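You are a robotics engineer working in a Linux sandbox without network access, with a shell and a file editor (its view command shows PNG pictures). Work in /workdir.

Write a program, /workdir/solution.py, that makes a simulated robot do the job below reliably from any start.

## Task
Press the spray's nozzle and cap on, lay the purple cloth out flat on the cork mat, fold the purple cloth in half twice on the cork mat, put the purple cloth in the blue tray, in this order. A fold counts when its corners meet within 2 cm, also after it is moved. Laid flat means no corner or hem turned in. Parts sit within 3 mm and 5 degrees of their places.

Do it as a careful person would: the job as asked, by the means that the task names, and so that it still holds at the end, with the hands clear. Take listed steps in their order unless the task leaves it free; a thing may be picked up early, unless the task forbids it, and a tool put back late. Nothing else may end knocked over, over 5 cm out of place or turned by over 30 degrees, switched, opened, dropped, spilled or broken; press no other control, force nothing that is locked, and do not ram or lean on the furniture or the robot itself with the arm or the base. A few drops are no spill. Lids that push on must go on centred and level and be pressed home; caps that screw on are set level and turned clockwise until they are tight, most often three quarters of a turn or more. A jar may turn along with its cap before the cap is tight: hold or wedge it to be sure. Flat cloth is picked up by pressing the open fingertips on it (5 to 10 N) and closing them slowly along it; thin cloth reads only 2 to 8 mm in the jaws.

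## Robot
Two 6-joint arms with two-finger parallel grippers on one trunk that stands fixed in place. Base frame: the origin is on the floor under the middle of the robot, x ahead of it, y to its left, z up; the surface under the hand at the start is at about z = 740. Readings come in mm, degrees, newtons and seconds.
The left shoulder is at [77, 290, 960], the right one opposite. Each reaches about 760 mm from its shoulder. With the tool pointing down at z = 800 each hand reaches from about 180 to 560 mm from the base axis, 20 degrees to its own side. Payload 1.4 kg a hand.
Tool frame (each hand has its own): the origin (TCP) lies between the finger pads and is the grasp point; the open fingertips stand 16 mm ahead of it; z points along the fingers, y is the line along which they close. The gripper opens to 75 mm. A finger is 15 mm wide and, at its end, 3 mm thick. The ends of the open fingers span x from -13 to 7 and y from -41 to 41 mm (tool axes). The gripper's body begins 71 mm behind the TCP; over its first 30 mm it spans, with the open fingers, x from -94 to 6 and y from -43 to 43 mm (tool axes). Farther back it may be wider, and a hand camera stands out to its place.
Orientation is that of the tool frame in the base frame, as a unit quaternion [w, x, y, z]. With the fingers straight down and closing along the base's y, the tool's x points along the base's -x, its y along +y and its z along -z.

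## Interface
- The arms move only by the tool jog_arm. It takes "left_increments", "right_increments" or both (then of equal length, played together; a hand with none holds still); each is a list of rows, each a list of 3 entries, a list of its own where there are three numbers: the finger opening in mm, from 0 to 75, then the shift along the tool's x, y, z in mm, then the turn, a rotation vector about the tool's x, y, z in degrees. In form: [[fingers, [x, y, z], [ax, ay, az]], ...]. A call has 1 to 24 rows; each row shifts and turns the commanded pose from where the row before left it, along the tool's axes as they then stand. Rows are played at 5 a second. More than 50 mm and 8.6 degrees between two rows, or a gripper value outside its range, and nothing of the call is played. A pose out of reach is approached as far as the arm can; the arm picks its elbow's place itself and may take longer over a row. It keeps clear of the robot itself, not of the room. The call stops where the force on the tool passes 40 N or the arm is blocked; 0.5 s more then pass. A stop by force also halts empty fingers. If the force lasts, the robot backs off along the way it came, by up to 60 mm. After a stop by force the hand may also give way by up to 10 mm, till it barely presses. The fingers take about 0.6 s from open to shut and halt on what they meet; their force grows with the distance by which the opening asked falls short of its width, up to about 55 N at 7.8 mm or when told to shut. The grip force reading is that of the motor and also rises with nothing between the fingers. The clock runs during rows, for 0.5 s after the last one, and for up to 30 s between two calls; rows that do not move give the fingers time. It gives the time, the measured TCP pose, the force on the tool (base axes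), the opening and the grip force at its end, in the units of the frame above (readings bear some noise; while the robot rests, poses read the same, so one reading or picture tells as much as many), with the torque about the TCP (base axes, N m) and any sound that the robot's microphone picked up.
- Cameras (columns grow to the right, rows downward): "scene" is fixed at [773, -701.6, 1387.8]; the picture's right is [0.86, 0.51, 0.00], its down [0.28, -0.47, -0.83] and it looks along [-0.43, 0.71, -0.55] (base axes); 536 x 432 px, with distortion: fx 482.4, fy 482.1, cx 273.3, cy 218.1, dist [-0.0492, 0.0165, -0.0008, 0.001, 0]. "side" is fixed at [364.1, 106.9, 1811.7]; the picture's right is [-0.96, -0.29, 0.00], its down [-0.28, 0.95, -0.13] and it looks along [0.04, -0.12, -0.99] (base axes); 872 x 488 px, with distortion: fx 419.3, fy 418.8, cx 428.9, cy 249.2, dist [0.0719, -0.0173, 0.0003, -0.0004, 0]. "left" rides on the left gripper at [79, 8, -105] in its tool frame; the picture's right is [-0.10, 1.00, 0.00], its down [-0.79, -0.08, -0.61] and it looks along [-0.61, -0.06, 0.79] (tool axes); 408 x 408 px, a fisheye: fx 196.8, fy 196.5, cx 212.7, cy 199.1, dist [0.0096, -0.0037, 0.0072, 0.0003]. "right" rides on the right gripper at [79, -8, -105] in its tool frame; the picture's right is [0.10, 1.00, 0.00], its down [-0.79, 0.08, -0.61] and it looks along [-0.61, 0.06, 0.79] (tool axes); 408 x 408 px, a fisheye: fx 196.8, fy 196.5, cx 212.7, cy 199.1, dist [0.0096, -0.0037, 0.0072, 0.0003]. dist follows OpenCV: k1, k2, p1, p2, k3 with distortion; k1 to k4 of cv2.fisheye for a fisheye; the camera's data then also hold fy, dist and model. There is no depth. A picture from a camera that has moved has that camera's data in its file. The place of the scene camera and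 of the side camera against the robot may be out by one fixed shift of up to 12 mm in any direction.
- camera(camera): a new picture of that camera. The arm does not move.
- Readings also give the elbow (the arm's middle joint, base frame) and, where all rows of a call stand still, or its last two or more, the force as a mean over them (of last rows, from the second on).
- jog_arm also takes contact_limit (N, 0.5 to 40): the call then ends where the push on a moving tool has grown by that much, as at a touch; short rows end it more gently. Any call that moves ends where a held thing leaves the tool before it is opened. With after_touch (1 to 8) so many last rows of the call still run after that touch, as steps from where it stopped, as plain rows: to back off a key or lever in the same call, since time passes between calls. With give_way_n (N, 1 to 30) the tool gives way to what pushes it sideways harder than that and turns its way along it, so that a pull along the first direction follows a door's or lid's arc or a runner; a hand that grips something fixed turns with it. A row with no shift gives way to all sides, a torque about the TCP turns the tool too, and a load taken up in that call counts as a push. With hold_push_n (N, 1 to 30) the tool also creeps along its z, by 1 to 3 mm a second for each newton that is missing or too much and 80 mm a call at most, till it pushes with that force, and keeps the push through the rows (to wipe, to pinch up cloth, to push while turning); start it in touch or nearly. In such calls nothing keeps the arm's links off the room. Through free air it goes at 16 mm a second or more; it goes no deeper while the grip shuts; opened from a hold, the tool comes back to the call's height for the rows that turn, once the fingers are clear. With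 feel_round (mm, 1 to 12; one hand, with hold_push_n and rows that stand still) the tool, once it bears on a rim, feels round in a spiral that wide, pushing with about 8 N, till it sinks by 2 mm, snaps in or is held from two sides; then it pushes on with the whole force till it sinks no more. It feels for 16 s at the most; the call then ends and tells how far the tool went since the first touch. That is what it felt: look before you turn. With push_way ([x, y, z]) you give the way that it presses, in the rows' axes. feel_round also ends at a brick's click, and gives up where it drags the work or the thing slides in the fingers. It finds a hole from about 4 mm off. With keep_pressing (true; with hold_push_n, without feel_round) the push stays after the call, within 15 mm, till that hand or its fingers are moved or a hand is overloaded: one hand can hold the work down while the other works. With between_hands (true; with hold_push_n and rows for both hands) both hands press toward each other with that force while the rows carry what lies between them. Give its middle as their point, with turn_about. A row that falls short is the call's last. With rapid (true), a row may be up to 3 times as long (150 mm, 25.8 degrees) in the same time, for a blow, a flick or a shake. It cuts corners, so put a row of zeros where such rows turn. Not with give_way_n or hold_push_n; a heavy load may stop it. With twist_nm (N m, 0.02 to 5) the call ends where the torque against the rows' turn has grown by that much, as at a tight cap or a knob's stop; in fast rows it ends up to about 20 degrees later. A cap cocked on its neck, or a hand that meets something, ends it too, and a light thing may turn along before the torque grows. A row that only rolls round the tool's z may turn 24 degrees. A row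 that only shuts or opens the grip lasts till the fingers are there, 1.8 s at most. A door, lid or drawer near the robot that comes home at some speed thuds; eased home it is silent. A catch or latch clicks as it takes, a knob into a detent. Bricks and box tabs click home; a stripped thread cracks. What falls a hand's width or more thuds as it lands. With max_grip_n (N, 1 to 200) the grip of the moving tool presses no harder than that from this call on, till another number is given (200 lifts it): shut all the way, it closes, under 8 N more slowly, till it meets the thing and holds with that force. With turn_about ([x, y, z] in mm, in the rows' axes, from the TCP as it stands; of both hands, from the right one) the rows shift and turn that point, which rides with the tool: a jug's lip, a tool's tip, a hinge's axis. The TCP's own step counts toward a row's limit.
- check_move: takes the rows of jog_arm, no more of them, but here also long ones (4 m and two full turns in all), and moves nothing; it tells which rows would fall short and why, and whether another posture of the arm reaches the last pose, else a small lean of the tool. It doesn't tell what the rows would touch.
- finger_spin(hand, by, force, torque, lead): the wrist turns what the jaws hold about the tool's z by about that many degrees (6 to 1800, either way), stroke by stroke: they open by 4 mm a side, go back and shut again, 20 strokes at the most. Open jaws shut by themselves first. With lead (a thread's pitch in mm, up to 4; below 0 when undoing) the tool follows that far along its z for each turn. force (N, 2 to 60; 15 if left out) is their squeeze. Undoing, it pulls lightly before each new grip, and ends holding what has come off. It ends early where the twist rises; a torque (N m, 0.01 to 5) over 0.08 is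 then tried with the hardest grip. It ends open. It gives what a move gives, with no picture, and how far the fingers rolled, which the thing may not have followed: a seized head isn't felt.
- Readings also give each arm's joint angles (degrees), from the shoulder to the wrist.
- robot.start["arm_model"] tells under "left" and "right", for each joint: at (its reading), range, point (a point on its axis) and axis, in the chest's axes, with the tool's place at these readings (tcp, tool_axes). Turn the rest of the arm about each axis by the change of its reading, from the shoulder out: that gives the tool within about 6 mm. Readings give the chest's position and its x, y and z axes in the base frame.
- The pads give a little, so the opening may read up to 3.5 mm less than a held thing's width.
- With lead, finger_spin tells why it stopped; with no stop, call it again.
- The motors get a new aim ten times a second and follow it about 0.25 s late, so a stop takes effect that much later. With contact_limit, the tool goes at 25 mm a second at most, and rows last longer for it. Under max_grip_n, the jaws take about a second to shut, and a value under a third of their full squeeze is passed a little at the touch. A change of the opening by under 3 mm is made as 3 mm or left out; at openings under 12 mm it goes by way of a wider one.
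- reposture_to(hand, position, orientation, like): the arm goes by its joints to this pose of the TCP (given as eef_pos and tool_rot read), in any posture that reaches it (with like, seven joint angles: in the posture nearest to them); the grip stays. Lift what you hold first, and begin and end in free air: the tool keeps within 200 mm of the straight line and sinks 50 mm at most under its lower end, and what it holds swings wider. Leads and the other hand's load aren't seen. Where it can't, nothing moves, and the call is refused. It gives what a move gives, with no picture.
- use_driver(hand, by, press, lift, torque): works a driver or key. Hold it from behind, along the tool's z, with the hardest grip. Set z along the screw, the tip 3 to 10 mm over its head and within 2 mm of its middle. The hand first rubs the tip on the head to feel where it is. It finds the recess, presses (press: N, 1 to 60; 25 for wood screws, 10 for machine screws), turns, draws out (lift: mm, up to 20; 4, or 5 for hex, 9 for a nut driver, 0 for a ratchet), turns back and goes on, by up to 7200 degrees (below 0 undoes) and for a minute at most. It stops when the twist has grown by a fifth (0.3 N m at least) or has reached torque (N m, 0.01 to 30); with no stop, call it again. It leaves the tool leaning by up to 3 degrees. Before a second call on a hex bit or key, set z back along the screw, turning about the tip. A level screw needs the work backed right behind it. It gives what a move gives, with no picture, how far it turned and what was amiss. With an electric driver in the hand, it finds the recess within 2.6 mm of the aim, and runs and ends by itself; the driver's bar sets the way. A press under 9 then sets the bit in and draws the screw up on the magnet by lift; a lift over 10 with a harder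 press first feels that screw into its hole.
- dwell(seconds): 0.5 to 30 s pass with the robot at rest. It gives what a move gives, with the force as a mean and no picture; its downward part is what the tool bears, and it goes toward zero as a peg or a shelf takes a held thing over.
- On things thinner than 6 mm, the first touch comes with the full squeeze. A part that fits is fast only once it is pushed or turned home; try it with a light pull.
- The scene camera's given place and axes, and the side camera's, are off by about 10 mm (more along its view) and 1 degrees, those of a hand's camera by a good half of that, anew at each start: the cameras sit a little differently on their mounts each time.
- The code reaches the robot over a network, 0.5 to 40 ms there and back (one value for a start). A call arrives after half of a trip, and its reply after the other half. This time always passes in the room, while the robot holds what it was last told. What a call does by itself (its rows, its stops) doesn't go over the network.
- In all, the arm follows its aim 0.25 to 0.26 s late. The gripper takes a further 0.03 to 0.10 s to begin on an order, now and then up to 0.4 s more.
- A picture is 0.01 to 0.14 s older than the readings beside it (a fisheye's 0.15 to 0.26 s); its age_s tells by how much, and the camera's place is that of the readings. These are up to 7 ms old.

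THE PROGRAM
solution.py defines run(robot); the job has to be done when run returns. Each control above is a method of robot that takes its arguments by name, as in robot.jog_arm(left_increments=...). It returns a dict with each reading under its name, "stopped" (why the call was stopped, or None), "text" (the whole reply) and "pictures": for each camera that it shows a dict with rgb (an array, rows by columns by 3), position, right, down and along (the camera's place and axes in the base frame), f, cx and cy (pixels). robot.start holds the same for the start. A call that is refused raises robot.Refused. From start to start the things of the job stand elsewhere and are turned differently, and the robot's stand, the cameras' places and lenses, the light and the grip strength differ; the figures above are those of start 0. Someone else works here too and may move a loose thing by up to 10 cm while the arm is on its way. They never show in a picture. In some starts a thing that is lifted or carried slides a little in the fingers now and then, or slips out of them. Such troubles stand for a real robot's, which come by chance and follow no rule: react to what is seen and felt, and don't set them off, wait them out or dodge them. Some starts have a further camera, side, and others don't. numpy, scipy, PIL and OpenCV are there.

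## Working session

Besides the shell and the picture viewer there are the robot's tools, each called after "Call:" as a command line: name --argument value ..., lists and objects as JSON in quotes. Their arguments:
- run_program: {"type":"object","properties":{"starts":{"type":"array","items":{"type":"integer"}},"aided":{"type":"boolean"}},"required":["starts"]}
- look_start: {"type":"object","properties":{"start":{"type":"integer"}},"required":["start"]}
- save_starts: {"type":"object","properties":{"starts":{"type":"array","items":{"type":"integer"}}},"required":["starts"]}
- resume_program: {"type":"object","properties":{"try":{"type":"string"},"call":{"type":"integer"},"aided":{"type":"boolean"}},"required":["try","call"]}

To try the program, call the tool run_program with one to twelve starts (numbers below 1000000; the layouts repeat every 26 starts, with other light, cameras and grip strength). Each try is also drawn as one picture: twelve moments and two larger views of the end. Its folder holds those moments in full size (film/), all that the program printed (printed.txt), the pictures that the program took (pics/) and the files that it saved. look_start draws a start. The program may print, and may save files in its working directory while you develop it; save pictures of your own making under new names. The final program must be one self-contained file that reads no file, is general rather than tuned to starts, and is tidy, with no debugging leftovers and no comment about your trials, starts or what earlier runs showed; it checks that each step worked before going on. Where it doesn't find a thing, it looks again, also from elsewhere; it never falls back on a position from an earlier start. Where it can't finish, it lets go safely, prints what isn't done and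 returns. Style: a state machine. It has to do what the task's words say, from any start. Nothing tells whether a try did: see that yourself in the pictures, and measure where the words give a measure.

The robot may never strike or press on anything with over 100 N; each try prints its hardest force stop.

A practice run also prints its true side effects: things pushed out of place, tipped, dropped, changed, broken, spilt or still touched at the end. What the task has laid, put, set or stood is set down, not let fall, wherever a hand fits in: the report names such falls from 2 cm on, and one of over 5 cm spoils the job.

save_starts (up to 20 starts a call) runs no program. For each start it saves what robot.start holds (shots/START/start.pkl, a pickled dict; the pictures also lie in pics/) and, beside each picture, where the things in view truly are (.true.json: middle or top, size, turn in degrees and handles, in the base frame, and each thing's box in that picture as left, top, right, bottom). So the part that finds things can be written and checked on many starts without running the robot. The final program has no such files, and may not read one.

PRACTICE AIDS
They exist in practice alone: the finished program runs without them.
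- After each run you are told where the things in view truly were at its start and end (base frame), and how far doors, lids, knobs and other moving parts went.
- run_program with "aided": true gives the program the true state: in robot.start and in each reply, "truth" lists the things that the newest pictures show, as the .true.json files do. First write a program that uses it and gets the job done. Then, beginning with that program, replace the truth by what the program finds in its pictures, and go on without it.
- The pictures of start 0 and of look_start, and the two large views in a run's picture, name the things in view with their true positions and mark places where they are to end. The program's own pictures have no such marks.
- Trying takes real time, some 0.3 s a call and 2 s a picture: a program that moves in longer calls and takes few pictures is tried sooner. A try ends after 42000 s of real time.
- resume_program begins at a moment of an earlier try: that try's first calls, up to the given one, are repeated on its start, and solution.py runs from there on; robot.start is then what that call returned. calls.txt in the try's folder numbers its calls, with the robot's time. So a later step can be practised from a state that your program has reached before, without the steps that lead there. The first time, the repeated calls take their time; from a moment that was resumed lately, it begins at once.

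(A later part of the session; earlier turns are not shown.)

```bash
cd /workdir; cat src/job.py src/main.py src/exp_job.py src/exp_fold3.py src/exp_base.py; cat tools/dev.sh
```

```text
# ---------------------------------------------------------------- the job

class Job:
    """The state machine. Each state does one step, checks it and returns the next state."""

    # Places over the mat's middle (x, y outward, z) and postures (yaw, tilt, lean) from which a hand sees the mat.
    SIGHTS = [(-80, 250, 250, -20, 0, 0), (-20, 150, 200, -60, 15, 0), (40, 130, 185, 20, 25, 10), (-60, 110, 130, -90, -15, 10),
              (-60, 120, 230, 40, -10, -15), (60, 200, 220, -30, 35, 0), (-110, 170, 185, -30, 10, -20)]
    # Places (x, y from the mat's middle) and postures (yaw, tilt) from which the right hand sees the spray's parts.
    LOOKOUTS = [(-150, -230, -15, 0), (-40, -330, 35, 20), (0, -150, -45, 20), (60, -200, -10, 35), (-100, -100, 0, 10),
                (-100, -380, 60, -5), (-140, -140, -70, -15)]
    # The way along which the second fold is laid.
    LANE = along(105.0)

    def __init__(self, robot):
        self.rig = Rig(robot)
        self.left, self.right = self.rig.arms
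        self.loose = [Nozzle, Cap]
        self.bottle = self.part = self.seen = None
        self.held_last, self.areas = [], []
        self.visits, self.recheck = {}, self.locate_tray

    def count(self, name, most):
        """Count one more go at something, and give up if there have been too many."""
        self.visits[name] = self.visits.get(name, 0) + 1
        if self.visits[name] > most:
            raise GiveUp(f"{name} did not work in {most} goes")
        return self.visits[name]

    def calibrate(self):
        """Find the mat, and fit both arms' models and the fixed cameras to it."""
        rig = self.rig
        self.count("finding the mat", 3)
        rig.mat = Mat.find([View(rig.picture(name)) for name in rig.fixed])
        if rig.mat is None:
            raise Failed("the mat is not to be seen")
        middle = vec(np.clip(rig.mat.centre[0], 420.0, 470.0), *rig.mat.centre[1:])
        glide(rig, {arm: home(arm) for arm in rig.arms}, {arm: [OPEN] for arm in rig.arms})
        for arm in rig.arms:
            side = arm.kin.sign
            for x, y, z, yaw, tilt, lean in self.SIGHTS:
                pose = middle + vec(x, side * y, z), tool_axes(side * yaw, tilt, side * lean)
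                if arm.margin(*pose) > 2.0:
                    glide(rig, {arm: pose})
                    arm.look()
            glide(rig, {arm: home(arm)})
            if len(arm.model.poses) < 4:
                raise Failed(f"the {arm.side} hand's camera does not show the mat")
        return self.find_parts

    def find_parts(self):
        """Look over the bench for the bottle and the loose parts."""
        rig, arm, kind = self.rig, self.right, self.loose[0]
        go = self.count(f"putting the {kind.name} on", 9)
        views = [rig.look("scene")]
        views = views if rig.fixed["scene"] is not None else []
        wanted = [Bottle] + [kind for kind in self.loose[::-1] if not isinstance(arm.held, kind)]
        rig.posts = {}
        for x, y, yaw, tilt in self.LOOKOUTS:
            pose = vec(max(min(rig.mat.centre[0], 500.0) + x, 290.0), rig.mat.centre[1] + y, 985.0), tool_axes(yaw, tilt)
            if strain(arm, *pose) < 1000.0:
                glide(rig, {arm: pose}, None if arm.held else {arm: [OPEN]})
                views.append(arm.look())
            if len(views) > 3:
                found = {}
                for each in wanted:
                    found[each] = each.find(views, rig.mat, [part for part in found.values() if part])
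                if all(found.values()):
                    break
        st('found', 'bottle', 'nozzle', 'cap')
        rig.posts = {part.name: part.post for part in found.values() if part}
        if found[Bottle] is None:
            raise Failed("the bottle is not to be seen standing on the bench")
        self.bottle, self.part = found[Bottle], found.get(kind)
        self.bottle.orient(views)
        return self.push_part if arm.held else self.inspect_part if self.part else self.check_part

    def inspect_part(self):
        """See from close by how the part rests."""
        arm, part, views = self.right, self.part, []
        out = outward(arm, part.centre)
        for turn in (-35.0, 35.0, None, 90.0, -90.0):
            turn = wrap(2.0 * (heading(self.part.axis) - out)) / 2.0 if turn is None else turn
            views.append(peek(arm, part.centre, out + turn))
            if len(views) > 1:
                self.part = type(part).rested(views, self.rig.mat, part.centre, (3.5, 1.5, 0.5, 0.2))
                log('   inspect', self.part.centre, self.part.axis, [round(self.part.agreement(view), 2) for view in views])
                st('seen', part.name)
                if max(self.part.agreement(view) for view in views[-2:]) < 0.6:
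                    raise Failed(f"the {part.name} is not where it was seen")
                if self.part.orient(views):
                    self.rig.posts[part.name] = self.part.post
                    return self.take_part if self.part.axis[2] < -0.7 else self.turn_part
        raise Failed(f"the {part.name}'s open end is not to be seen")

    def turn_part(self):
        self.count(f"standing the {self.part.name} up", 8)
        self.part = turn_over(self.right, self.part)
        return self.inspect_part

    def take_part(self):
        """Pick the standing part up with a tilt of the hand that also suits the push."""
        arm, part = self.right, self.part
        picks = grasp_poses(arm, part, FINE)[1] + 0.1 * np.abs(wrap(FINE_YAWS - outward(arm, part.centre)))
        puts = pressing_costs(arm, self.bottle, part.seat + part.hold, FINE)
        costs = picks + puts.reshape(-1, 72).min(1).repeat(72) + np.abs(FINE_TILTS - 10.0)
        log('   take', yt(FINE[costs.argmin()]), costs.min(), picks[costs.argmin()])
        awkward = costs.min() > puts.min() + 100.0 or FINE_TILTS[costs.argmin()] > max(FINE_TILTS[puts.argmin()], 10.0) + 6.0
        if awkward and norm(part.centre - free_spot(self.rig, part)) > 80.0:
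            self.count(f"fetching the {part.name}", 4)
            grasp(arm, part, FINE[(picks + np.abs(FINE_TILTS - 10.0)).argmin()])
            self.part = type(part)(put_aside(arm) + UP * part.height)
            return self.inspect_part
        grasp(arm, part, FINE[costs.argmin()])
        return self.push_part

    def push_part(self):
        if not push_on(self.right, self.bottle):
            put_aside(self.right)
            raise Failed("the part did not go on the bottle")
        let_go(self.right)
        return self.check_part

    def check_part(self):
        """Measure how high the part sits on the bottle."""
        arm, bottle, kind = self.right, self.bottle, self.loose[0]
        views = [peek(arm, bottle.foot + UP * 80.0, outward(arm, bottle.centre) + turn) for turn in (55.0, -55.0)]
        bottle.fit(views, (3.0, 1.0, 0.3, 0.1))
        self.rig.posts["bottle"] = bottle.post
        seat = bottle.foot + UP * (kind.seat + kind.length / 2)
        part = kind(seat + UP * 8.0, -UP).fit(views, (3.5, 1.0, 0.3, 0.1), [UP])
        proud = part.centre[2] - seat[2]
        log('RESULT', kind.name, part.centre - seat, [round(each.agreement(view), 2) for view in views for each in (part, bottle)])
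        st('end', kind.name, 'bottle')
        if max(part.agreement(view) for view in views) < 0.45:
            raise Failed(f"the {kind.name} is not on the bottle")
        if proud > 1.8 and self.count(f"pressing the {kind.name} home", 99) <= 3:
            press_home(arm, bottle, kind)
            return self.check_part
        if proud > 3.0:
            raise GiveUp(f"the {kind.name} sits {proud:.0f} mm too high")
        self.loose.pop(0)
        return self.find_parts if self.loose else self.locate_tray

    def locate_tray(self):
        self.count("finding the tray", 4)
        self.rig.tray = find_tray(self.rig)
        return self.look_at_cloth

    def on_mat(self, points):
        return (np.abs(self.rig.mat.local(points)) < MAT_HALF + 2.0).all()

    def look_at_cloth(self):
        """Tell from the cloth's outline whether it lies flat on the mat, or else how to open it further."""
        self.count("laying the cloth flat", 70)
        self.recheck = self.look_at_cloth
        seen = self.seen = survey(self.rig)
        quad = Quad(seen)
        show(seen, quad, 'look')
        leeway = min(sum(area > 0.9 for area in self.areas), 3)
        straight = quad.sides.min() > SIDE - 18.0 - leeway and max(quad.gaps.max(), quad.wobble) < 13.0 + leeway
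        if straight and seen.area > 0.935 - 0.005 * leeway and self.on_mat(quad.corners):
            self.held_last, self.areas = [], []
            return self.fold_first
        self.areas.append(seen.area)
        stuck = len(self.areas) > 4 and max(self.areas[-4:]) < min(max(self.areas[:-4]) + 0.03, 0.88)
        away = np.abs(self.rig.mat.local(seen.centre)).max() > 170.0
        return self.fetch_cloth if stuck or away else self.spread_cloth

    def fetch_cloth(self):
        """Bring the cloth to the mat with one hand, which also shakes its folds out."""
        self.held_last, self.areas = [], []
        fetch(self.rig, self.seen, sorted(self.seen.corners, key=lambda corner: norm(corner.point - self.rig.mat.centre) + corner.angle))
        return self.look_at_cloth

    def spread_cloth(self):
        """Spread the cloth from two corners. While it stays doubled, pinch farther in, which takes the upper layer alone."""
        doubled = len(self.areas) > 1 and self.areas[-1] < min(self.areas[-2] + 0.05, 0.72)
        draw('spread', self.seen.area > 0.72)
        return self.spread_from(self.seen.corners, 46.0 if doubled else PAR['depth'])

    def spread_from(self, corners, depth):
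        grips = choose_grips(self.rig, self.seen, corners, self.held_last, depth)
        if grips is None:
            return self.fetch_cloth
        unlike, tips, postures = grips
        mark(tips, unlike)
        self.held_last = spread(self.rig, self.seen, tips, postures, PAR['open'])
        return self.look_at_cloth

    def fold_first(self):
        """Fold the near edge onto the far one, and leave the strip at the near side of the mat."""
        rig, quad = self.rig, Quad(self.seen)
        self.count("folding the cloth", 14)
        before()
        bottom = Hold(quad, along(-90.0), along(180.0), PAR['pre'])
        if PAR['pre']:
            take(rig, self.seen, {self.left: bottom})
            put_back(rig, self.left, bottom)
        holds = {arm: Hold(quad, along(0.0), along(-90.0 * arm.kin.sign), PAR['depth1']) for arm in rig.arms}
        take(rig, self.seen, holds)
        goals = {arm: Hold(quad, along(180.0), hold.side, hold.depth) for arm, hold in holds.items()}
        fold_away(rig, holds, goals, max(quad.corners[:, 0].max() - max(rig.mat.centre[0] - 30.0, PAR['far']), 0.0))
        return self.check_first

    def check_first(self):
        """Where one half juts out beyond the other, the outline is wider or longer than half the cloth."""
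        self.recheck = self.check_first
        self.seen = survey(self.rig)
        quad = Quad(self.seen)
        show(self.seen, quad, 'fold1')
        short, long = np.sort(quad.sides).reshape(2, 2)
        if not (self.on_mat(quad.corners) and 135.0 < short[0] and short[1] < PAR['short'] and SIDE - 14.0 < long[0] and long[1] < SIDE + PAR['long']):
            return self.start_over("the first fold's corners do not meet", self.open_strip)
        return self.fold_second

    def open_strip(self):
        """Spread the once folded cloth from the corners of its upper half."""
        draw('spread', False)
        return self.spread_from([corner for corner in self.seen.corners if corner.point[0] > self.seen.centre[0]], 36.0)

    def open_square(self):
        """Shake the twice folded cloth out from the loose corner of its top layer."""
        loose = along(heading(self.LANE) - 135.0)
        fetch(self.rig, self.seen, sorted(self.seen.corners, key=lambda corner: -corner.point @ loose)[:2], 38.0)
        return self.look_at_cloth

    def fold_second(self):
        """Fold the strip's left end onto its right one."""
        hold, goal = (Hold(Quad(self.seen), along(way), along(180.0), PAR['depth2']) for way in (-90.0, 90.0))
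        goal.sight(self.seen.views)
        take_pair(self.rig, self.seen, hold)
        goal.depth = hold.depth
        fold_across(self.rig, hold, goal)
        return self.check_second

    def neat(self, quad):
        """Whether an outline is that of four layers with their corners together."""
        return 128.0 < quad.sides.min() and quad.sides.max() < PAR['quarter']

    def check_second(self):
        self.recheck = self.check_second
        self.seen = survey(self.rig)
        quad = Quad(self.seen)
        show(self.seen, quad, 'fold2')
        if not (self.on_mat(quad.corners) and self.neat(quad)):
            return self.start_over("the second fold's corners do not meet", self.open_square)
        return self.stow_cloth

    def stow_cloth(self):
        rig = self.rig
        self.count("putting the cloth in the tray", 10)
        rig.tray = find_tray(rig)
        tow(rig, self.left, pinch_crease(rig, self.seen, self.left, self.LANE))
        return self.check_tray

    def check_tray(self):
        """See that the cloth lies inside the tray and is still folded."""
        rig = self.rig
        self.recheck = self.check_tray
        views = list(over_tray(rig, [(30.0, 230.0, 25.0), (20.0, 370.0, -10.0)]))
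        seen = outline_in(views, self.seen.plan, Tray.FLOOR + 3.0)
        if seen is None:
            return self.start_over("the cloth is not in the tray", self.look_at_cloth)
        self.seen = seen
        quad = Quad(seen)
        show(seen, quad, 'tray')
        if np.abs(rig.tray.local(seen.points)).max() > Tray.HALF + 4.0 or not self.neat(quad):
            return self.start_over("the cloth does not lie folded in the tray", self.open_square)
        return self.finish

    def start_over(self, reason, state):
        print(f"{reason}: laying it out again")
        self.held_last, self.areas, self.recheck = [], [], self.look_at_cloth
        return state

    def finish(self):
        glide(self.rig, {arm: home(arm) for arm in self.rig.arms})
        print("The nozzle and the cap are on, and the cloth lies in the tray, folded twice.")

    def recover(self):
        """Get the hands clear after a step that did not work, and start again from what is to be seen."""
        rig = self.rig
        if rig.mat is None:
            return self.calibrate
        if not self.loose:
            self.put_cloth_down()
        for arm in rig.arms:
            if arm.held is None and arm.width < 30.0:
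                arm.fingers(arm.width + 20.0, 3)
            if arm.point[2] < 940.0:
                arm.move(at_height(arm.point, min(arm.point[2] + 100.0, 950.0)), arm.axes, step=15.0)
        return self.find_parts if self.loose else self.recheck

    def put_cloth_down(self):
        """Lay down a cloth that is still held."""
        arms = holding(self.rig)
        if len(arms) == 2:
            self.rig.play({arm: path(arm.aimed, tip_pose(at_height(tip_of(arm.aimed), MAT_Z + 25.0), arm.aimed[1]), 20.0) for arm in arms})
            release(self.rig, arms)
        elif arms:
            other = self.left if arms[0] is self.right else self.right
            glide(self.rig, {other: home(other)}, {other: [OPEN]})
            drape(self.rig, arms[0])

    def stand_down(self, reason):
        """Let go of everything safely and tell what is left undone."""
        try:
            if self.right.held is not None:
                put_aside(self.right)
            self.recover()
        except (Failed, self.rig.robot.Refused) as trouble:
            print(f"The hands could not be got clear: {trouble}")
        undone = [f"the {kind.name} is not on" for kind in self.loose] + ["the cloth does not lie folded twice in the tray"]
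        print(f"Not done: {', '.join(undone)} ({reason}).")


def run(robot):
    job = Job(robot)
    state = job.calibrate
    try:
        while state is not None:
            try:
                state = state()
            except (Failed, robot.Refused) as trouble:
                print(f"{state.__name__}: {trouble}")
                job.count("recovering", 60)
                state = job.recover
    except GiveUp as reason:
        job.stand_down(reason)
def tw(n): return world(T(n)['centre'])
def st(tag,*names):
    if MATTRUE[0] is None: return
    log('   ',tag,[(n,tw(n).round(1).tolist(),T(n).get('yaw'),T(n).get('tilt')) for n in names if any(n in k for k in W[0].truth)])
def misalign(arm,held,bottle):
    if MATTRUE[0] is None: return
    believed=arm.point+arm.axes@held.centre-bottle.centre; true=tw(held.name)-tw('bottle')+UP*13.5
    e=true-believed; a=unit(np.cross(arm.axes[:,1],UP))
    log('   MISALIGN ahead',round(e@a,1),'side',round(e@arm.axes[:,1],1),'z',round(e[2],1),yt(arm.axes))
def print(*a): log('PRINT',*a)
def experiment(w,rig,extra):
    G=globals()
    if rig is None: job=Job(w); w.rig=job.rig; name='calibrate'
    else: job,name=extra
    name=(rig and G.get('FORCE')) or name
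    state=getattr(job,name); next_variant()
    if not hasattr(job.rig,'tray'): job.rig.tray=None
    if rig is not None: job.recheck=job.look_at_cloth if job.rig.tray else job.locate_tray
    for a in job.rig.arms: a.__dict__.setdefault('empty',SHUT)
    if G.get('SHUTS') and rig is None:
        for i in range(99):
            try: os.mkdir(f'/tmp/var_{TAG}_s{i}'); G['SHUT']=SHUTS[i%len(SHUTS)]; log('SHUT',SHUT); break
            except FileExistsError: pass
    if not hasattr(job,'seen'):
        job.seen=survey(job.rig) if not job.loose and name!='look_at_cloth' else None
    now=lambda: getattr(job.rig,'reply',{'t':0})['t']
    try:
        while state and state.__name__ not in STOP and now()<G.get('TMAX',400):
            log('STATE',state.__name__,now())
            try: state=state()
            except (Failed,w.Refused) as e:
                log('FAILED',e); state=None if G.get('NOREC') else job.recover
            if state and state.__name__=='find_parts' and G.get('NOSPRAY'):
                job.loose=[]; job.rig.posts={'bottle':Bottle(tw('bottle')-UP*13.5).post}; state=job.locate_tray
            if state and state.__name__=='finish' and G.get('LOOP'): log('DONE',now()); job.visits={}; state=job.start_over('again',job.open_square)
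            if state and G.get('LOOP') and MATTRUE[0] is not None:
                if state.__name__=='fold_second' and LAST.get('m1',0)>20: state=job.start_over('miss1',job.open_strip)
                if state.__name__=='stow_cloth' and LAST.get('m2',0)>32: state=job.start_over('miss2',job.open_square)
            if state and state.__name__ in CHECK: checkpoint(state.__name__,(job,state.__name__))
    except GiveUp as e: job.stand_down(e)
    log('END',now(),job.visits)

def at_corner(hold, e=None):
    if MATTRUE[0] is None: return ''
    C = tc(); e = hold.corner if e is None else e
    d = np.column_stack([(C - e) @ hold.way, (C - e) @ hold.side, C[:, 2] - e[2]]); return ' '.join(f'{i}:{ints(d[i])}' for i in range(4) if norm(d[i]) < 80)
def ytl(A):
    L=np.degrees(np.arcsin(A[2,1])); return yt(A)+(int(round(L)),)
def lying(tag, holds, pic=True):
    if MATTRUE[0] is None: return log('   ',tag,*[ytl(a.axes) for a in holds])
    W[0].rig.look('scene').tag = tag
    for a in holds:
        if pic and globals().get('HANDS'): a.glimpse().tag = tag
    log('   ', tag, *[f'{a.side[0]} w{a.width} {ytl(a.axes)} ' + at_corner(h) for a, h in holds.items()])
def held(tag, holds):
    if MATTRUE[0] is None: return log('   ',tag,*[ytl(a.axes) for a in holds],round(gap(*[balls(a,*a.pose) for a in W[0].rig.arms])) if W[0] else '')
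    W[0].rig.look('scene').tag = tag
    log('   ', tag, *[f'{a.side[0]} w{a.width} {ytl(a.axes)} ' + at_corner(h, tip_of(a.pose)) for a, h in holds.items()])
def both(tag, arm, hold, goal):
    if MATTRUE[0] is None: return log('   ',tag,ytl(arm.axes))
    W[0].rig.look('scene').tag = tag
    log('   ', tag, f'w{arm.width}', ytl(arm.axes), at_corner(hold, tip_of(arm.pose)), '|', at_corner(goal))

def draw(*a): pass
PAR.update(dips=(1.3,2.4),pushes=(7.,10.),far=430.,overs=(6.,4.),hx=11.,lean1=15.,pre=20.,depth1=21.,depth2=20.,fall2=(20.,30.),
  arc2=[[(.14,24.,80.,10.,5.),(.42,58.,135.,20.,15.)],[(.72,82.,145.,25.,25.),(.92,102.,130.,25.,25.)],[(1.,106.,108.,25.,25.)],[(1.02,64.,92.,30.,15.),(1.01,26.,62.,40.,5.)],[(1.,7.,34.,50.,0.),(1.,0.,14.,50.,0.)]])
import random
def tc(): return np.array([world(c) for c in T('cloth')['own_corners']])
def yt(A): return int(heading(-A[:,0])),int(round(np.degrees(np.arcsin(-A[2,0]))))
def spy(tag):
    if MATTRUE[0] is None or not globals().get('SPY'): return
    W[0].rig.look('scene').tag=tag; log('   spy',tag,[(int(norm(tc()-tip_of(a.pose)).argmin()),ints(min(tc()-tip_of(a.pose),key=norm)),a.width) for a in W[0].rig.arms],ints(tc()))
LAST={}
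import random
def LEAN():
    LAST['lean']=random.choice(globals().get('LEANS',[0.,25.])); return LAST['lean']
def before():
    if MATTRUE[0] is not None: LAST['before']=tc()
def px(plan,p): return tuple(np.int32(np.array(plan.xy.shape[:2])-1-(np.asarray(p)[:2]-plan.low))[::-1].tolist())
def save_top():
    im=LAST['im']; plan=LAST['plan']; c=LAST['c']
    u,v=px(plan,c); u=int(np.clip(u,240,im.shape[1]-240)); v=int(np.clip(v,220,im.shape[0]-220))
    out=im[v-220:v+220,u-240:u+240].copy()
    cv2.putText(out,LAST['text'],(5,432),0,.7,(0,255,255),2); cv2.imwrite(LAST['file'],out)
def mark(tips,unlike):
    for p in tips.values(): cv2.circle(LAST['im'],px(LAST['plan'],p),9,(0,255,0),2)
    LAST['text']+=f' u{unlike:.0f}'; save_top()
    if MATTRUE[0] is not None: log('   choose',round(unlike),[(int(norm(tc()-p).argmin()),int(norm(tc()-p).min())) for p in tips.values()])
def show(o,q,tag):
    plan=o.plan; view=o.views[0]
    im=np.clip(plan.of(view,view.image,745)[::-1,::-1,::-1]*190,0,255).astype(np.uint8).copy()
    for p in o.points[::4]: cv2.circle(im,px(plan,p),0,(0,255,255),-1)
    for k in o.corners: cv2.putText(im,str(int(k.angle)),px(plan,k.point-k.inward*16),0,.55,(255,255,255),1)
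    text=f'{tag} a{o.area:.2f}'
    log('   QUAD',tag,'area',round(o.area,3),'sides',q.sides,'gaps',q.gaps,'wob',round(q.wobble,1))
    if MATTRUE[0] is not None:
        C=tc(); t=T('cloth'); text+=f" o{t['lies_open']}"
        for i,p in enumerate(C):
            cv2.circle(im,px(plan,p),4,(0,0,255),-1);cv2.putText(im,f'{i}:{int(p[2]-743)}',px(plan,p+[-16,0,0]),0,.55,(0,0,255),1)
        log('   TRUE',tag,t['lies_open'],'top',t['top_z'],'sides',norm(C-np.roll(C,-1,0)).round(),'z',(C[:,2]-743).round())
        if tag=='fold1' and 'before' in LAST:
            B=LAST['before']; far=np.argsort(-B[:,0]); prs=[(i,min(far[2:],key=lambda j:abs(B[j,1]-B[i,1]))) for i in sorted(far[:2],key=lambda i:-B[i,1])]
            LAST['m1']=max(norm(C[i]-C[j]) for i,j in prs); LAST['prs']=prs; log('   MISS1',ints(prs),[ints(C[i]-C[j]) for i,j in prs])
            text+=' m'+str([int(norm(C[i]-C[j])) for i,j in prs])
        if tag in('fold2','tray') and 'prs' in LAST:
            (a,b),(c,d)=LAST['prs']; m=int(norm(C[:,None]-C).max())
            log('   MISS2',tag,'max',m,'first',[ints(C[i]-C[j]) for i,j in LAST['prs']],'second',[ints(C[i]-C[j]) for i,j in ((c,a),(d,b))])
            text+=f' m{m}'; LAST['m2']=m
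    LAST.update(im=im,plan=plan,text=text,c=o.centre,file=f'top_{NCALL[0]:04d}.png'); save_top()
    for v in o.views: v.tag='survey_'+tag
    closeups(q,tag)
PAR=dict(want1=0.,want2=0.,g3=0.,short=170.,long=30.,quarter=180.,skew=0.,taut=0,ease=-3.)
PROFS=dict(old=[(35.,30.),(0.,14.)],high=[(24.,75.),(7.,32.),(0.,12.)])
BASE=dict(jaws='t',jw=.3,depth=26.,open=44.,prof=PROFS['high'],ease=-3.)
PAR.update(BASE)
def draw(what,good=True):
    c=random.choice; v={}
    if not globals().get('DRAW'): return
    if what=='spread':
        PAR.update(BASE)
        if good:
            v=dict(c([dict(jaws='t',depth=26.,open=44.),dict(jaws='t',depth=20.,open=36.),dict(jaws='y',depth=24.,open=38.,jw=1.),dict(jaws='r',depth=26.,open=40.,jw=1.)]),p=c(['old','high','high']),ease=c([-8.,-3.]))
            PAR['prof']=PROFS[v['p']]
    if what=='fold1': v=dict(taut=c([0,-3.]),ease=-3.,want1=c([0.,4.]))
    if what=='fold2': v=dict(skew=c([0.,8.,16.]),want2=4.)
    PAR.update(v); log('DRAW',what,v)
def ints(a): return str(np.round(a).astype(int).tolist()).replace(' ','')
def truehalves(arm,way):
    if MATTRUE[0] is None: return ''
    d=tc()-tip_of(arm.pose); return ints(d@way)+ints(d@np.cross(way,UP))
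def rel(tag,arms,way,wish):
    if MATTRUE[0] is None or not globals().get('SPY'): return
    v=W[0].rig.look('scene'); v.tag=tag; d=tc()-at_height(np.mean([tip_of(a.pose) for a in arms],0),743)
    log('   ',tag,int(angle_between(arms[0].axes,wish)),'along',ints(d@way),'out',ints(d@np.cross(way,UP)),'z',ints(d[:,2]),'w',[a.width for a in arms])
def closeup(arm,point,yaw,tag):
    pts=at_height(point,787.)+45*np.stack([np.cos(np.radians(YAWS)),np.sin(np.radians(YAWS)),0*YAWS],-1)
    cost=np.abs(wrap(YAWS-yaw))+2*np.abs(TILTS-20)+strain(arm,pts,POSTURES,(0.,60.)); k=cost.argmin()
    if cost[k]>1000: return log('   no closeup')
    other=[a for a in arm.rig.arms if a is not arm][0]
    glide(arm.rig,{arm:(pts[k]+UP*70,POSTURES[k]),other:home(other)}); arm.move(pts[k],POSTURES[k]); v=arm.look(); v.tag='close_'+tag; arm.shift(UP*70)
def closeups(q,tag):
    rig=W[0].rig
    if not globals().get('CLOSE'): return
    if tag=='fold1' and q.sides.min()<175:
        closeup(rig.left,q.corners[(q.corners@vec(1,1,0)).argmax()],-120,tag); closeup(rig.right,q.corners[(q.corners@vec(1,-1,0)).argmax()],120,tag)
    if tag=='fold2' and q.sides.max()<190:
        closeup(rig.right,q.corners[(q.corners@vec(1,-1,0)).argmax()],120,tag)
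def next_variant():
    for i,v in enumerate(globals().get('VARIANTS',[])):
        try: os.mkdir(f'/tmp/var_{TAG}_{i}')
        except FileExistsError: continue
        PAR.update(v); log('VARIANT',v); return
def tag(v,t): v.tag=t
#!/bin/bash
# usage: dev.sh "python settings"   (dev build of the state machine)
cd /workdir; (cat src/kin.py src/view.py src/calib.py src/arm.py src/plan.py src/parts.py src/spray.py src/clothsee.py src/cloth.py src/fold.py src/job.py src/main.py src/dev.py src/exp_base.py src/exp_job.py src/exp_fold3.py $EXTRA; echo "STOP=();CHECK=()"; echo "$1") > solution.py; python3 -m py_compile solution.py
```

```bash
cd /workdir; cat src/cloth.py src/clothsee.py
```

```text
# ---------------------------------------------------------------- handling the cloth

SHUT = 1.2


def outline_in(views, plan, z=MAT_Z + 2.0):
    """The outline of the largest patch of cloth that views show, or None."""
    round_brush = cv2.getStructuringElement(cv2.MORPH_ELLIPSE, (9, 9))
    patches = blobs(cv2.morphologyEx(cloth_map(views, plan, z).astype(np.uint8), cv2.MORPH_CLOSE, round_brush), 4000)
    return Outline(patches[0], plan, views) if patches else None


def survey(rig, aside=0.0):
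    """The cloth's outline, seen from above by both hands' cameras, which follow it if it lies off the mat's middle."""
    centre = rig.mat.centre
    plan = TopMap(centre - [260.0, 400.0, 0.0], centre + [340.0, 520.0, 0.0])
    for otherwise in (150.0, -70.0, 0.0):
        poses = {arm: (vec(min(centre[0] - 90.0, 410.0), centre[1] + arm.kin.sign * 150.0 + aside, 1010.0),
                       tool_axes(aside / 6.0 - arm.kin.sign * 25.0, 22.0)) for arm in rig.arms}
        glide(rig, poses, {arm: [OPEN] for arm in rig.arms})
        found = outline_in([arm.look() for arm in rig.arms], plan)
        better = otherwise if found is None else np.clip(found.centre[1] - centre[1], -70.0, 150.0)
        if found is not None and abs(better - aside) < 120.0:
            return found
        aside = better
    raise Failed("the cloth is not to be seen")


def pinch_postures(spots, weight, tilt=10.0):
    """Postures for the hands at spots, and their cost.

    A spot is a point for the fingertips, a direction that the jaws are to be near, and any further points to be reached."""
    costs = {arm: weight * np.abs(wrap(2.0 * (YAWS + 90.0 - heading(jaws)))) / 2.0 + 0.15 * np.abs(wrap(YAWS - outward(arm, tip)))
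             + 0.7 * np.abs(TILTS - tilt) + np.maximum(TILTS - 30.0, 0.0) + sum(strain(arm, *tip_pose(point, POSTURES)) for point in further)
             for arm, (tip, jaws, *further) in spots.items()}
    return best_postures({arm: spot[0] for arm, spot in spots.items()}, dict.fromkeys(spots, POSTURES), costs, (0.0, 70.0))


def hover(rig, seen, tips, postures):
    """Bring the hands over spots of the cloth and check that it still lies as it was seen. Returns the hands' views."""
    goals = {arm: tip_pose(tips[arm] + UP * 115.0, postures[arm]) if arm in tips else home(arm)
             for arm in rig.arms if arm not in holding(rig)}
    glide(rig, goals)
    rig.play({arm: path(arm.aimed, tip_pose(tips[arm] + UP * 70.0, postures[arm])) for arm in tips})
    views = {}
    for arm, tip in tips.items():
        view = views[arm] = arm.look()
        view.origin, view.axes = arm.model.camera(arm.q)
        near = (norm(seen.plan.xy - tip[:2]) < 70.0) & (ndimage.distance_transform_edt(seen.mask) > 8.0)
        missing = np.mean(seen.plan.of(view, bare(view.image), MAT_Z + 2.0)[near] > 0.5)
        log('   hover', arm.side, yt(postures[arm]), round(float(missing), 2))
        if missing > 0.15:
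            raise Failed("the cloth is not where it was seen")
    return views


def press(arm, poses, push, grips=None, **options):
    """Play poses while the fingertips are pressed down."""
    return arm.play(poses, grips, hold_push_n=push, push_way=(arm.axes.T @ -UP).tolist(), max_grip_n=200.0, **options)


def stroke(rig, shifts, openings, push):
    """Hand by hand, press the fingertips down and move the fingers from one opening to another while the hand shifts."""
    wait, rows = 9, 7
    for arm, shift in shifts.items():
        poses = [None] * wait + [(arm.aimed[0] + shift * k / rows, arm.aimed[1]) for k in range(1, rows + 1)] + [None]
        press(arm, poses, push, [openings[0]] * wait + list(np.linspace(*openings, rows + 1)[1:]))


def lower(rig, tips, postures, opening, height=12.0, rounds=1):
    """Bring the open fingertips to a height over spots, placed so that they land on them under a push."""
    goals = {arm: tip_pose(tips[arm] - 7.0 * at_height(postures[arm][:, 2], 0.0) + UP * height, postures[arm]) for arm in tips}
    rig.play({arm: path(arm.aimed, goals[arm], 15.0) + [None] for arm in tips}, dict.fromkeys(tips, [opening]))
    for _ in range(rounds):
        settle(rig, goals)


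def pinch(rig, tips, postures, opening, shifts=None):
    """Pinch the cloth up at spots. A hand that gets nothing tries once more, pressing harder."""
    lower(rig, tips, postures, opening)
    stroke(rig, shifts or dict.fromkeys(tips, np.zeros(3)), (opening, SHUT), 7.0)
    log('   pinch', [(arm.side[0], (tip_of(arm.pose) - tips[arm]).round(1).tolist(), arm.width, arm.force[2]) for arm in tips])
    for arm in set(tips) - set(holding(rig)):
        rise(rig, [arm], UP * 12.0)
        lower(rig, {arm: at_height(tip_of(arm.pose), MAT_Z)}, postures, opening)
        stroke(rig, {arm: np.zeros(3)}, (opening, SHUT), 10.0)
        log('   repinch', arm.side, arm.width)
    check_grip(rig, list(tips), opening)


def check_grip(rig, arms, opening):
    if set(holding(rig)) != set(arms):
        release(rig, arms, opening)
        raise Failed("the fingers did not get the cloth")


def settle(rig, goals):
    """Work off what the soft joints have left of a move."""
    fixes = {arm: (arm.aimed[0] + 0.85 * (point - arm.point), from_rotvec(0.7 * to_rotvec(axes @ arm.axes.T)) @ arm.aimed[1])
             for arm, (point, axes) in goals.items()}
    rig.play({arm: [fix, None] for arm, fix in fixes.items()})


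def rise(rig, arms, by=UP * 70.0):
    rig.play({arm: path(arm.pose, (arm.point + by, arm.axes), 12.0) for arm in arms})


def release(rig, arms, opening=40.0):
    rig.play(dict.fromkeys(arms, [None] * 4), dict.fromkeys(arms, np.linspace(SHUT, opening, 5)[1:]))
    rise(rig, arms)


def holding(rig):
    return [arm for arm in rig.arms if arm.grip == SHUT and arm.width > 0.4]


def waypoints(stages, step=60.0):
    """Points at most a step apart on the straight ways between stages, without the first."""
    points = []
    for a, b in zip(stages, stages[1:]):
        count = int(np.ceil(max(np.abs(b - a).max(), 1.0) / step))
        points += [a + (b - a) * k / count for k in range(1, count + 1)]
    return points


def carry(rig, ways, wishes, step=22.0):
    """Lead the cloth along ways, and check that it stays in the hands."""
    poses, cost = plan_carry({arm: arm.aimed for arm in ways}, ways, wishes, step)
    if cost > 1000.0:
        raise Failed("the hands cannot follow the way that the cloth has to go")
    stopped = rig.play(poses)
    if stopped or set(holding(rig)) != set(ways):
        raise Failed(f"the cloth was not carried all the way ({stopped or 'it left the fingers'})")


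def work_place(rig):
    """Where the flat cloth's middle is to lie: all on the mat, and as handy as may be."""
    return rig.mat.centre + np.clip(vec(450.0, -80.0, MAT_Z) - rig.mat.centre, [-16.0, -24.0, 0.0], 16.0)


def drape(rig, arm):
    """Let the cloth hang from one hand and draw it across the mat, so that its lowest corner trails."""
    tip, side = tip_of(arm.aimed), arm.kin.sign
    middle = vec(min(rig.mat.centre[0], 470.0), *rig.mat.centre[1:])
    way = waypoints([tip, at_height(tip, max(tip[2], MAT_Z + 120.0)), middle + vec(0.0, side * 290.0, 340.0),
                     middle + vec(0.0, side * -50.0, 40.0), middle + vec(0.0, side * -130.0, 16.0)])
    carry(rig, {arm: way}, {arm: [tool_axes(side * -45.0, 15.0)] * len(way)}, 26.0)
    release(rig, [arm])


def fetch(rig, seen, corners, depth=24.0):
    """Take the first of some corners that a hand reaches well, and drape the cloth from it."""
    options = []
    for rank, corner in enumerate(corners):
        tip = corner.point + unit(corner.inward + unit(seen.centre - corner.point)) * depth
        for arm in rig.arms:
            postures, cost = pinch_postures({arm: (tip, np.cross(UP, corner.inward))}, 0.3)
            options.append((cost + 40.0 * rank + 60.0 * (arm is rig.right), arm, tip, postures))
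    cost, arm, tip, postures = min(options, key=lambda option: option[0])
    if cost > 1000.0:
        raise Failed("the cloth is out of reach")
    hover(rig, seen, {arm: tip}, postures)
    pinch(rig, {arm: tip}, postures, 52.0)
    drape(rig, arm)


class Span:
    """Both hands holding the cloth. A stage is the middle between them, their line's turn from the y axis and their distance."""

    def __init__(self, rig):
        self.rig = rig
        self.first = self.stage()
        self.axes = {arm: rot(2, -self.first[3]) @ arm.axes for arm in rig.arms}

    def stage(self):
        left, right = (tip_of(arm.aimed) for arm in self.rig.arms)
        return np.r_[(left + right) / 2.0, wrap(heading(left - right) - 90.0), norm((left - right)[:2])]

    def go(self, stages, step=22.0, lean=0.0):
        """Go through stages, leaning the hands about their line by the end."""
        scale = vec(1.0, 1.0, 1.0, 3.0, 1.0)
        way = [stage / scale for stage in waypoints([stage * scale for stage in [self.stage()] + stages])]
        leans = np.linspace(0.0, lean, len(way) + 1)[1:]
        ways = {arm: [w[:3] + arm.kin.sign * w[4] / 2.0 * along(90.0 + w[3]) for w in way] for arm in self.axes}
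        wishes = {arm: [rot(2, w[3]) @ rot(1, -more) @ axes for w, more in zip(way, leans)] for arm, axes in self.axes.items()}
        carry(self.rig, ways, wishes, step)

    def tension(self):
        left, right = self.rig.arms
        return float((right.force - left.force) @ unit(left.point - right.point)) / 2.0

    def stretch(self, most):
        """Draw the hands apart till the cloth is taut. Returns their distance."""
        stage, slack = self.stage(), None
        for _ in range(20):
            if stage[4] > most:
                break
            step = 4.0 if slack is not None and self.tension() > slack + 1.0 else 8.0
            out = along(90.0 + stage[3]) * step / 2.0
            self.rig.play({arm: [(arm.aimed[0] + arm.kin.sign * out, arm.aimed[1]), None, None] for arm in self.axes}, exact=True)
            stage = self.stage()
            slack = min(self.tension(), 1.5) if slack is None else slack
            if self.tension() > slack + 2.5:
                break
        log('   tension', round(self.tension(), 1), round(norm(tip_of(self.rig.left.pose) - tip_of(self.rig.right.pose))), round(stage[4]))
        return stage[4] + PAR['ease']


def hem_cost(seen, first, second):
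    """How little the outline from one corner to another looks like a whole hem with clean corners."""
    chord = second.point - first.point
    stretch = seen.stretch(first.index, first.index + (second.index - first.index) % len(seen.points))
    bend = np.abs(np.cross(stretch - first.point, unit(chord))[:, 2]).max()
    length = 0.5 * max(SIDE - 6.0 - norm(chord), 0.0) + 1.5 * max(norm(chord) - SIDE - 6.0, 0.0)
    return length + 0.6 * bend + sum(0.3 * max(90.0 - c.angle, 0.0) + 0.6 * max(c.angle - 92.0, 0.0) for c in (first, second))


def grip_spot(corner, other, centre, depth):
    if PAR['jaws'] == 't':
        return corner.point + corner.inward * depth, np.cross(UP, corner.inward)
    hem = unit(other.point - corner.point)
    hem = max(corner.sides, key=lambda side: side @ hem)
    across = np.cross(UP, hem) * np.sign(np.cross(UP, hem) @ corner.inward)
    if PAR['jaws'] == 'y':
        return corner.point + hem * (depth + 1.0) + across * 11.0, hem
    return corner.point + corner.inward * (depth - 8.0), corner.inward


def choose_grips(rig, seen, corners, last, depth):
    """The two corners to spread the cloth from, other than those held last: spots and postures for the hands."""
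    pairs = [(hem_cost(seen, a, b) + 60.0 * all(any(norm((c.point - p)[:2]) < 65.0 for p in last) for c in (a, b)), a, b)
             for a in corners for b in corners if norm(a.point - b.point) > 150.0]
    options = []
    for unlike, *pair in sorted(pairs, key=lambda pair: pair[0])[:5]:
        for ends in (pair, pair[::-1]):
            turn = abs(wrap(heading(ends[0].point - ends[1].point) - 90.0))
            if turn < 115.0:
                spots = {arm: grip_spot(c, other, seen.centre, depth) for arm, c, other in zip(rig.arms, ends, ends[::-1])}
                postures, cost = pinch_postures(spots, PAR['jw'])
                options.append((unlike + 0.05 * (cost + turn) + 1000.0 * (cost > 1000.0), unlike,
                                {arm: spot[0] for arm, spot in spots.items()}, postures))
    cost, *best = min(options, key=lambda option: option[0], default=[1000.0])
    return best if cost < 1000.0 else None


def spread(rig, seen, tips, postures, opening=44.0):
    """Hang the cloth taut between both hands and lay it on the mat, the held edge leading. Returns where that edge ends."""
    def gathered(arm, axes, line):
        return 0.5 * opening * abs(axes[:, 1] @ line) * line

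    hover(rig, seen, tips, postures)
    line = unit(tips[rig.left] - tips[rig.right])
    pinch(rig, tips, postures, opening, {arm: -arm.kin.sign * gathered(arm, postures[arm], line) - UP for arm in tips})
    span, place = Span(rig), work_place(rig)
    first = span.first
    way = -np.sign((seen.centre - first[:3]) @ along(first[3]))
    end = place[0] + way * 112.0
    start = np.clip(end - way * 390.0, 240.0, 710.0)

    def stage(x, z):
        return vec(x, place[1], MAT_Z + z, 0.0, width)

    width = first[4]
    span.go([first + vec(0.0, 0.0, 110.0, 0.0, 0.0), stage(np.clip(first[0], 380.0, 500.0), 320.0)], 30.0)
    width = span.stretch(330.0)
    span.go([stage(start, 315.0)], 30.0)
    spy('hang')
    level = max(abs(end - start) - 275.0, 71.0)
    span.go([stage(start + way * 70.0, 240.0), stage(start + way * level, 240.0)] + [stage(end - way * back, z) for back, z in PAR['prof']])
    level_postures, cost = best_postures({arm: tip_of(arm.aimed) for arm in tips}, dict.fromkeys(tips, POSTURES),
                                         {arm: angle_between(POSTURES, span.axes[arm]) + angle_between(POSTURES, arm.axes) for arm in tips})
    log('   laid', way, first[3], first[4], width, [(yt(span.axes[a]), yt(level_postures[a])) for a in tips])
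    rig.play({arm: path(arm.aimed, tip_pose(tip_of(arm.aimed), level_postures[arm])) for arm in tips})
    spy('laid')
    shifts = {arm: arm.kin.sign * gathered(arm, arm.axes, along(90.0)) + way * gathered(arm, arm.axes, along(0.0)) for arm in tips}
    stroke(rig, shifts, (SHUT, opening), 4.0)
    ends = [tip_of(arm.pose) for arm in tips]
    rise(rig, rig.arms)
    return ends


# ---------------------------------------------------------------- seeing the cloth

SIDE = 297.0


def purple(image):
    """How purple each pixel is, from 0 to 1."""
    red, green, blue = np.moveaxis(image / (image.sum(-1, keepdims=True) + 0.08), -1, 0)
    return np.clip(np.minimum((red + blue) / 2.0 - green, 3.0 * (np.minimum(red, blue) - green)) / 0.075, 0.0, 1.0)


def bare(image):
    """How surely each pixel shows the bench, the mat or the tray, from 0 to 1."""
    return (1.0 - purple(image)) * ((image.max(-1) > 0.55) | (image[..., 0] > 1.5 * image[..., 2] + 0.05))


class TopMap:
    """A plan of the bench at 1 mm a cell; rows run along x and columns along y."""

    def __init__(self, low, high):
        self.low = np.asarray(low, float)[:2]
        x, y = np.meshgrid(np.arange(low[0], high[0]), np.arange(low[1], high[1]), indexing="ij")
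        self.xy = np.stack([x, y], -1)

    def of(self, view, image, z):
        return view.sample(image, np.dstack([self.xy, np.full(self.xy.shape[:2], z)]))


def cloth_map(views, plan, z=MAT_Z + 2.0):
    """Cells that some view shows purple and none shows as bare bench, mat or tray."""
    cloth, ground = (np.max([plan.of(view, kind(view.image), z) for view in views], axis=0) for kind in (purple, bare))
    return (cloth > 0.5) & (ground < 0.5)


class Outline:
    """The cloth's outline on the bench, as points 1 mm apart, with its convex corners."""

    def __init__(self, mask, plan, views):
        self.mask, self.plan, self.views = mask, plan, views
        contour = max(cv2.findContours(mask.astype(np.uint8), cv2.RETR_EXTERNAL, cv2.CHAIN_APPROX_NONE)[0], key=len)
        points = ndimage.gaussian_filter1d(contour[:, 0, ::-1] + plan.low, 1.5, axis=0, mode="wrap")
        points = np.vstack([points, points[:1]])
        length = np.concatenate([[0.0], np.cumsum(norm(np.diff(points, axis=0)))])
        steps = np.arange(0.0, length[-1], 1.0)
        self.points = np.column_stack([np.interp(steps, length, column) for column in points.T] + [0 * steps + MAT_Z])
        self.area = cv2.contourArea(contour) / SIDE ** 2
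        self.centre = at_height(plan.xy[mask].mean(0), MAT_Z)
        if self.turning(20).sum() < 0:
            self.points = self.points[::-1]
        turning = self.turning(22)
        peaks = (turning == ndimage.maximum_filter1d(turning, 41, mode="wrap")) & (turning > 28.0)
        self.corners = [Corner(self, index) for index in np.flatnonzero(peaks)]

    def turning(self, reach):
        ahead = np.roll(self.points, -reach, 0) - self.points
        return wrap(heading(ahead) - heading(np.roll(ahead, reach, 0)))

    def stretch(self, first, last):
        return self.points[np.arange(first, last) % len(self.points)]


class Corner:
    """A convex corner of the outline: its point, its inner angle and the direction into the cloth."""

    def __init__(self, outline, index):
        self.index = index
        self.point = outline.points[index]
        back, ahead = outline.stretch(index - 40, index - 8)[::-1], outline.stretch(index + 8, index + 40)
        self.sides = [unit(side[16:].mean(0) - side[:16].mean(0)) for side in (back, ahead)]
        self.angle = np.degrees(np.arccos(np.clip(self.sides[0] @ self.sides[1], -1.0, 1.0)))
        self.inward = unit(unit(back.mean(0) - self.point) + unit(ahead.mean(0) - self.point))


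class Quad:
    """Four straight lines fitted to an outline. The corners run anticlockwise."""

    def __init__(self, outline):
        points = outline.points
        box = np.pad(cv2.boxPoints(cv2.minAreaRect(points[:, :2].astype(np.float32))), [(0, 0), (0, 1)], constant_values=MAT_Z)
        corners = box[np.argsort(heading(box - box.mean(0)))].astype(float)
        for _ in range(4):
            ways = np.roll(corners, -1, 0) - corners
            share = ((points[:, None] - corners) * ways).sum(-1) / norm(ways) ** 2
            off = np.cross(points[:, None] - corners, unit(ways))[..., 2]
            lines = []
            for k in range(4):
                near = (np.abs(off).argmin(1) == k) & (np.abs(share[:, k] - 0.5) < 0.42)
                slope, shift = np.polyfit(share[near, k], off[near, k], 1) if near.sum() > 20 else (0.0, 0.0)
                out = np.cross(unit(ways[k]), UP)
                lines.append((corners[k] + shift * out, ways[k] + slope * out))
            corners = np.array([p + u * np.cross(q - p, v)[2] / np.cross(u, v)[2] for (p, u), (q, v) in zip(lines[-1:] + lines, lines)])
        self.corners, self.centre = corners, corners.mean(0)
        self.ways = np.roll(corners, -1, 0) - corners
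        self.sides = norm(self.ways)
        self.gaps = norm(points[:, None] - corners).min(0)
        self.wobble = np.abs(off).min(1).max()


def reach_of(view, point, way, aside):
    """How far the cloth reaches from a point near its middle along a way, on lines moved aside by up to a vector."""
    steps = np.arange(85.0, 200.0, 0.5)
    points = point + steps[:, None] * way + np.linspace(0.0, 1.0, 7)[:, None, None] * aside
    red, _, blue = np.moveaxis(view.image, -1, 0)
    cork = view.sample((red - blue) / (red + blue + 0.05), points) > 0.12
    bench = view.sample(bare(view.image), points) > 0.85
    return float(np.median(steps[(cork | bench).argmax(1)]))


class Tray:
    """The blue tray: a square with a low rim."""

    HALF, FLOOR, RIM = 108.0, 744.0, 770.0

    def __init__(self, centre, yaw):
        self.centre, self.axes = at_height(centre, self.FLOOR), rot(2, yaw)

    @classmethod
    def find(cls, views, mat):
        """The tray, if the views together show all of it."""
        plan = TopMap(mat.centre - [250.0, 100.0, 0.0], mat.centre + [480.0, 620.0, 0.0])
        mask = np.zeros(plan.xy.shape[:2], bool)
        for view in views:
            red, green, blue = np.moveaxis(view.image / (view.image.sum(-1, keepdims=True) + 0.1), -1, 0)
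            shown = ((green - red > 0.05) & (blue - green > 0.06)).astype(np.float32)
            mask |= (plan.of(view, shown, cls.FLOOR) > 0.5) & (plan.of(view, shown, cls.RIM) > 0.5)
        patches = blobs(mask, 5000)
        if not patches:
            return None
        centre, sides, yaw = cv2.minAreaRect(plan.xy[patches[0]].astype(np.float32))
        log('   tray', np.array(centre) - mat.centre[:2], np.array(sides), yaw)
        return cls(centre, (yaw + 45.0) % 90.0 - 45.0) if np.abs(np.array(sides) - 2.0 * cls.HALF).max() < 22.0 else None

    def local(self, points):
        return ((points - self.centre) @ self.axes)[..., :2]
```

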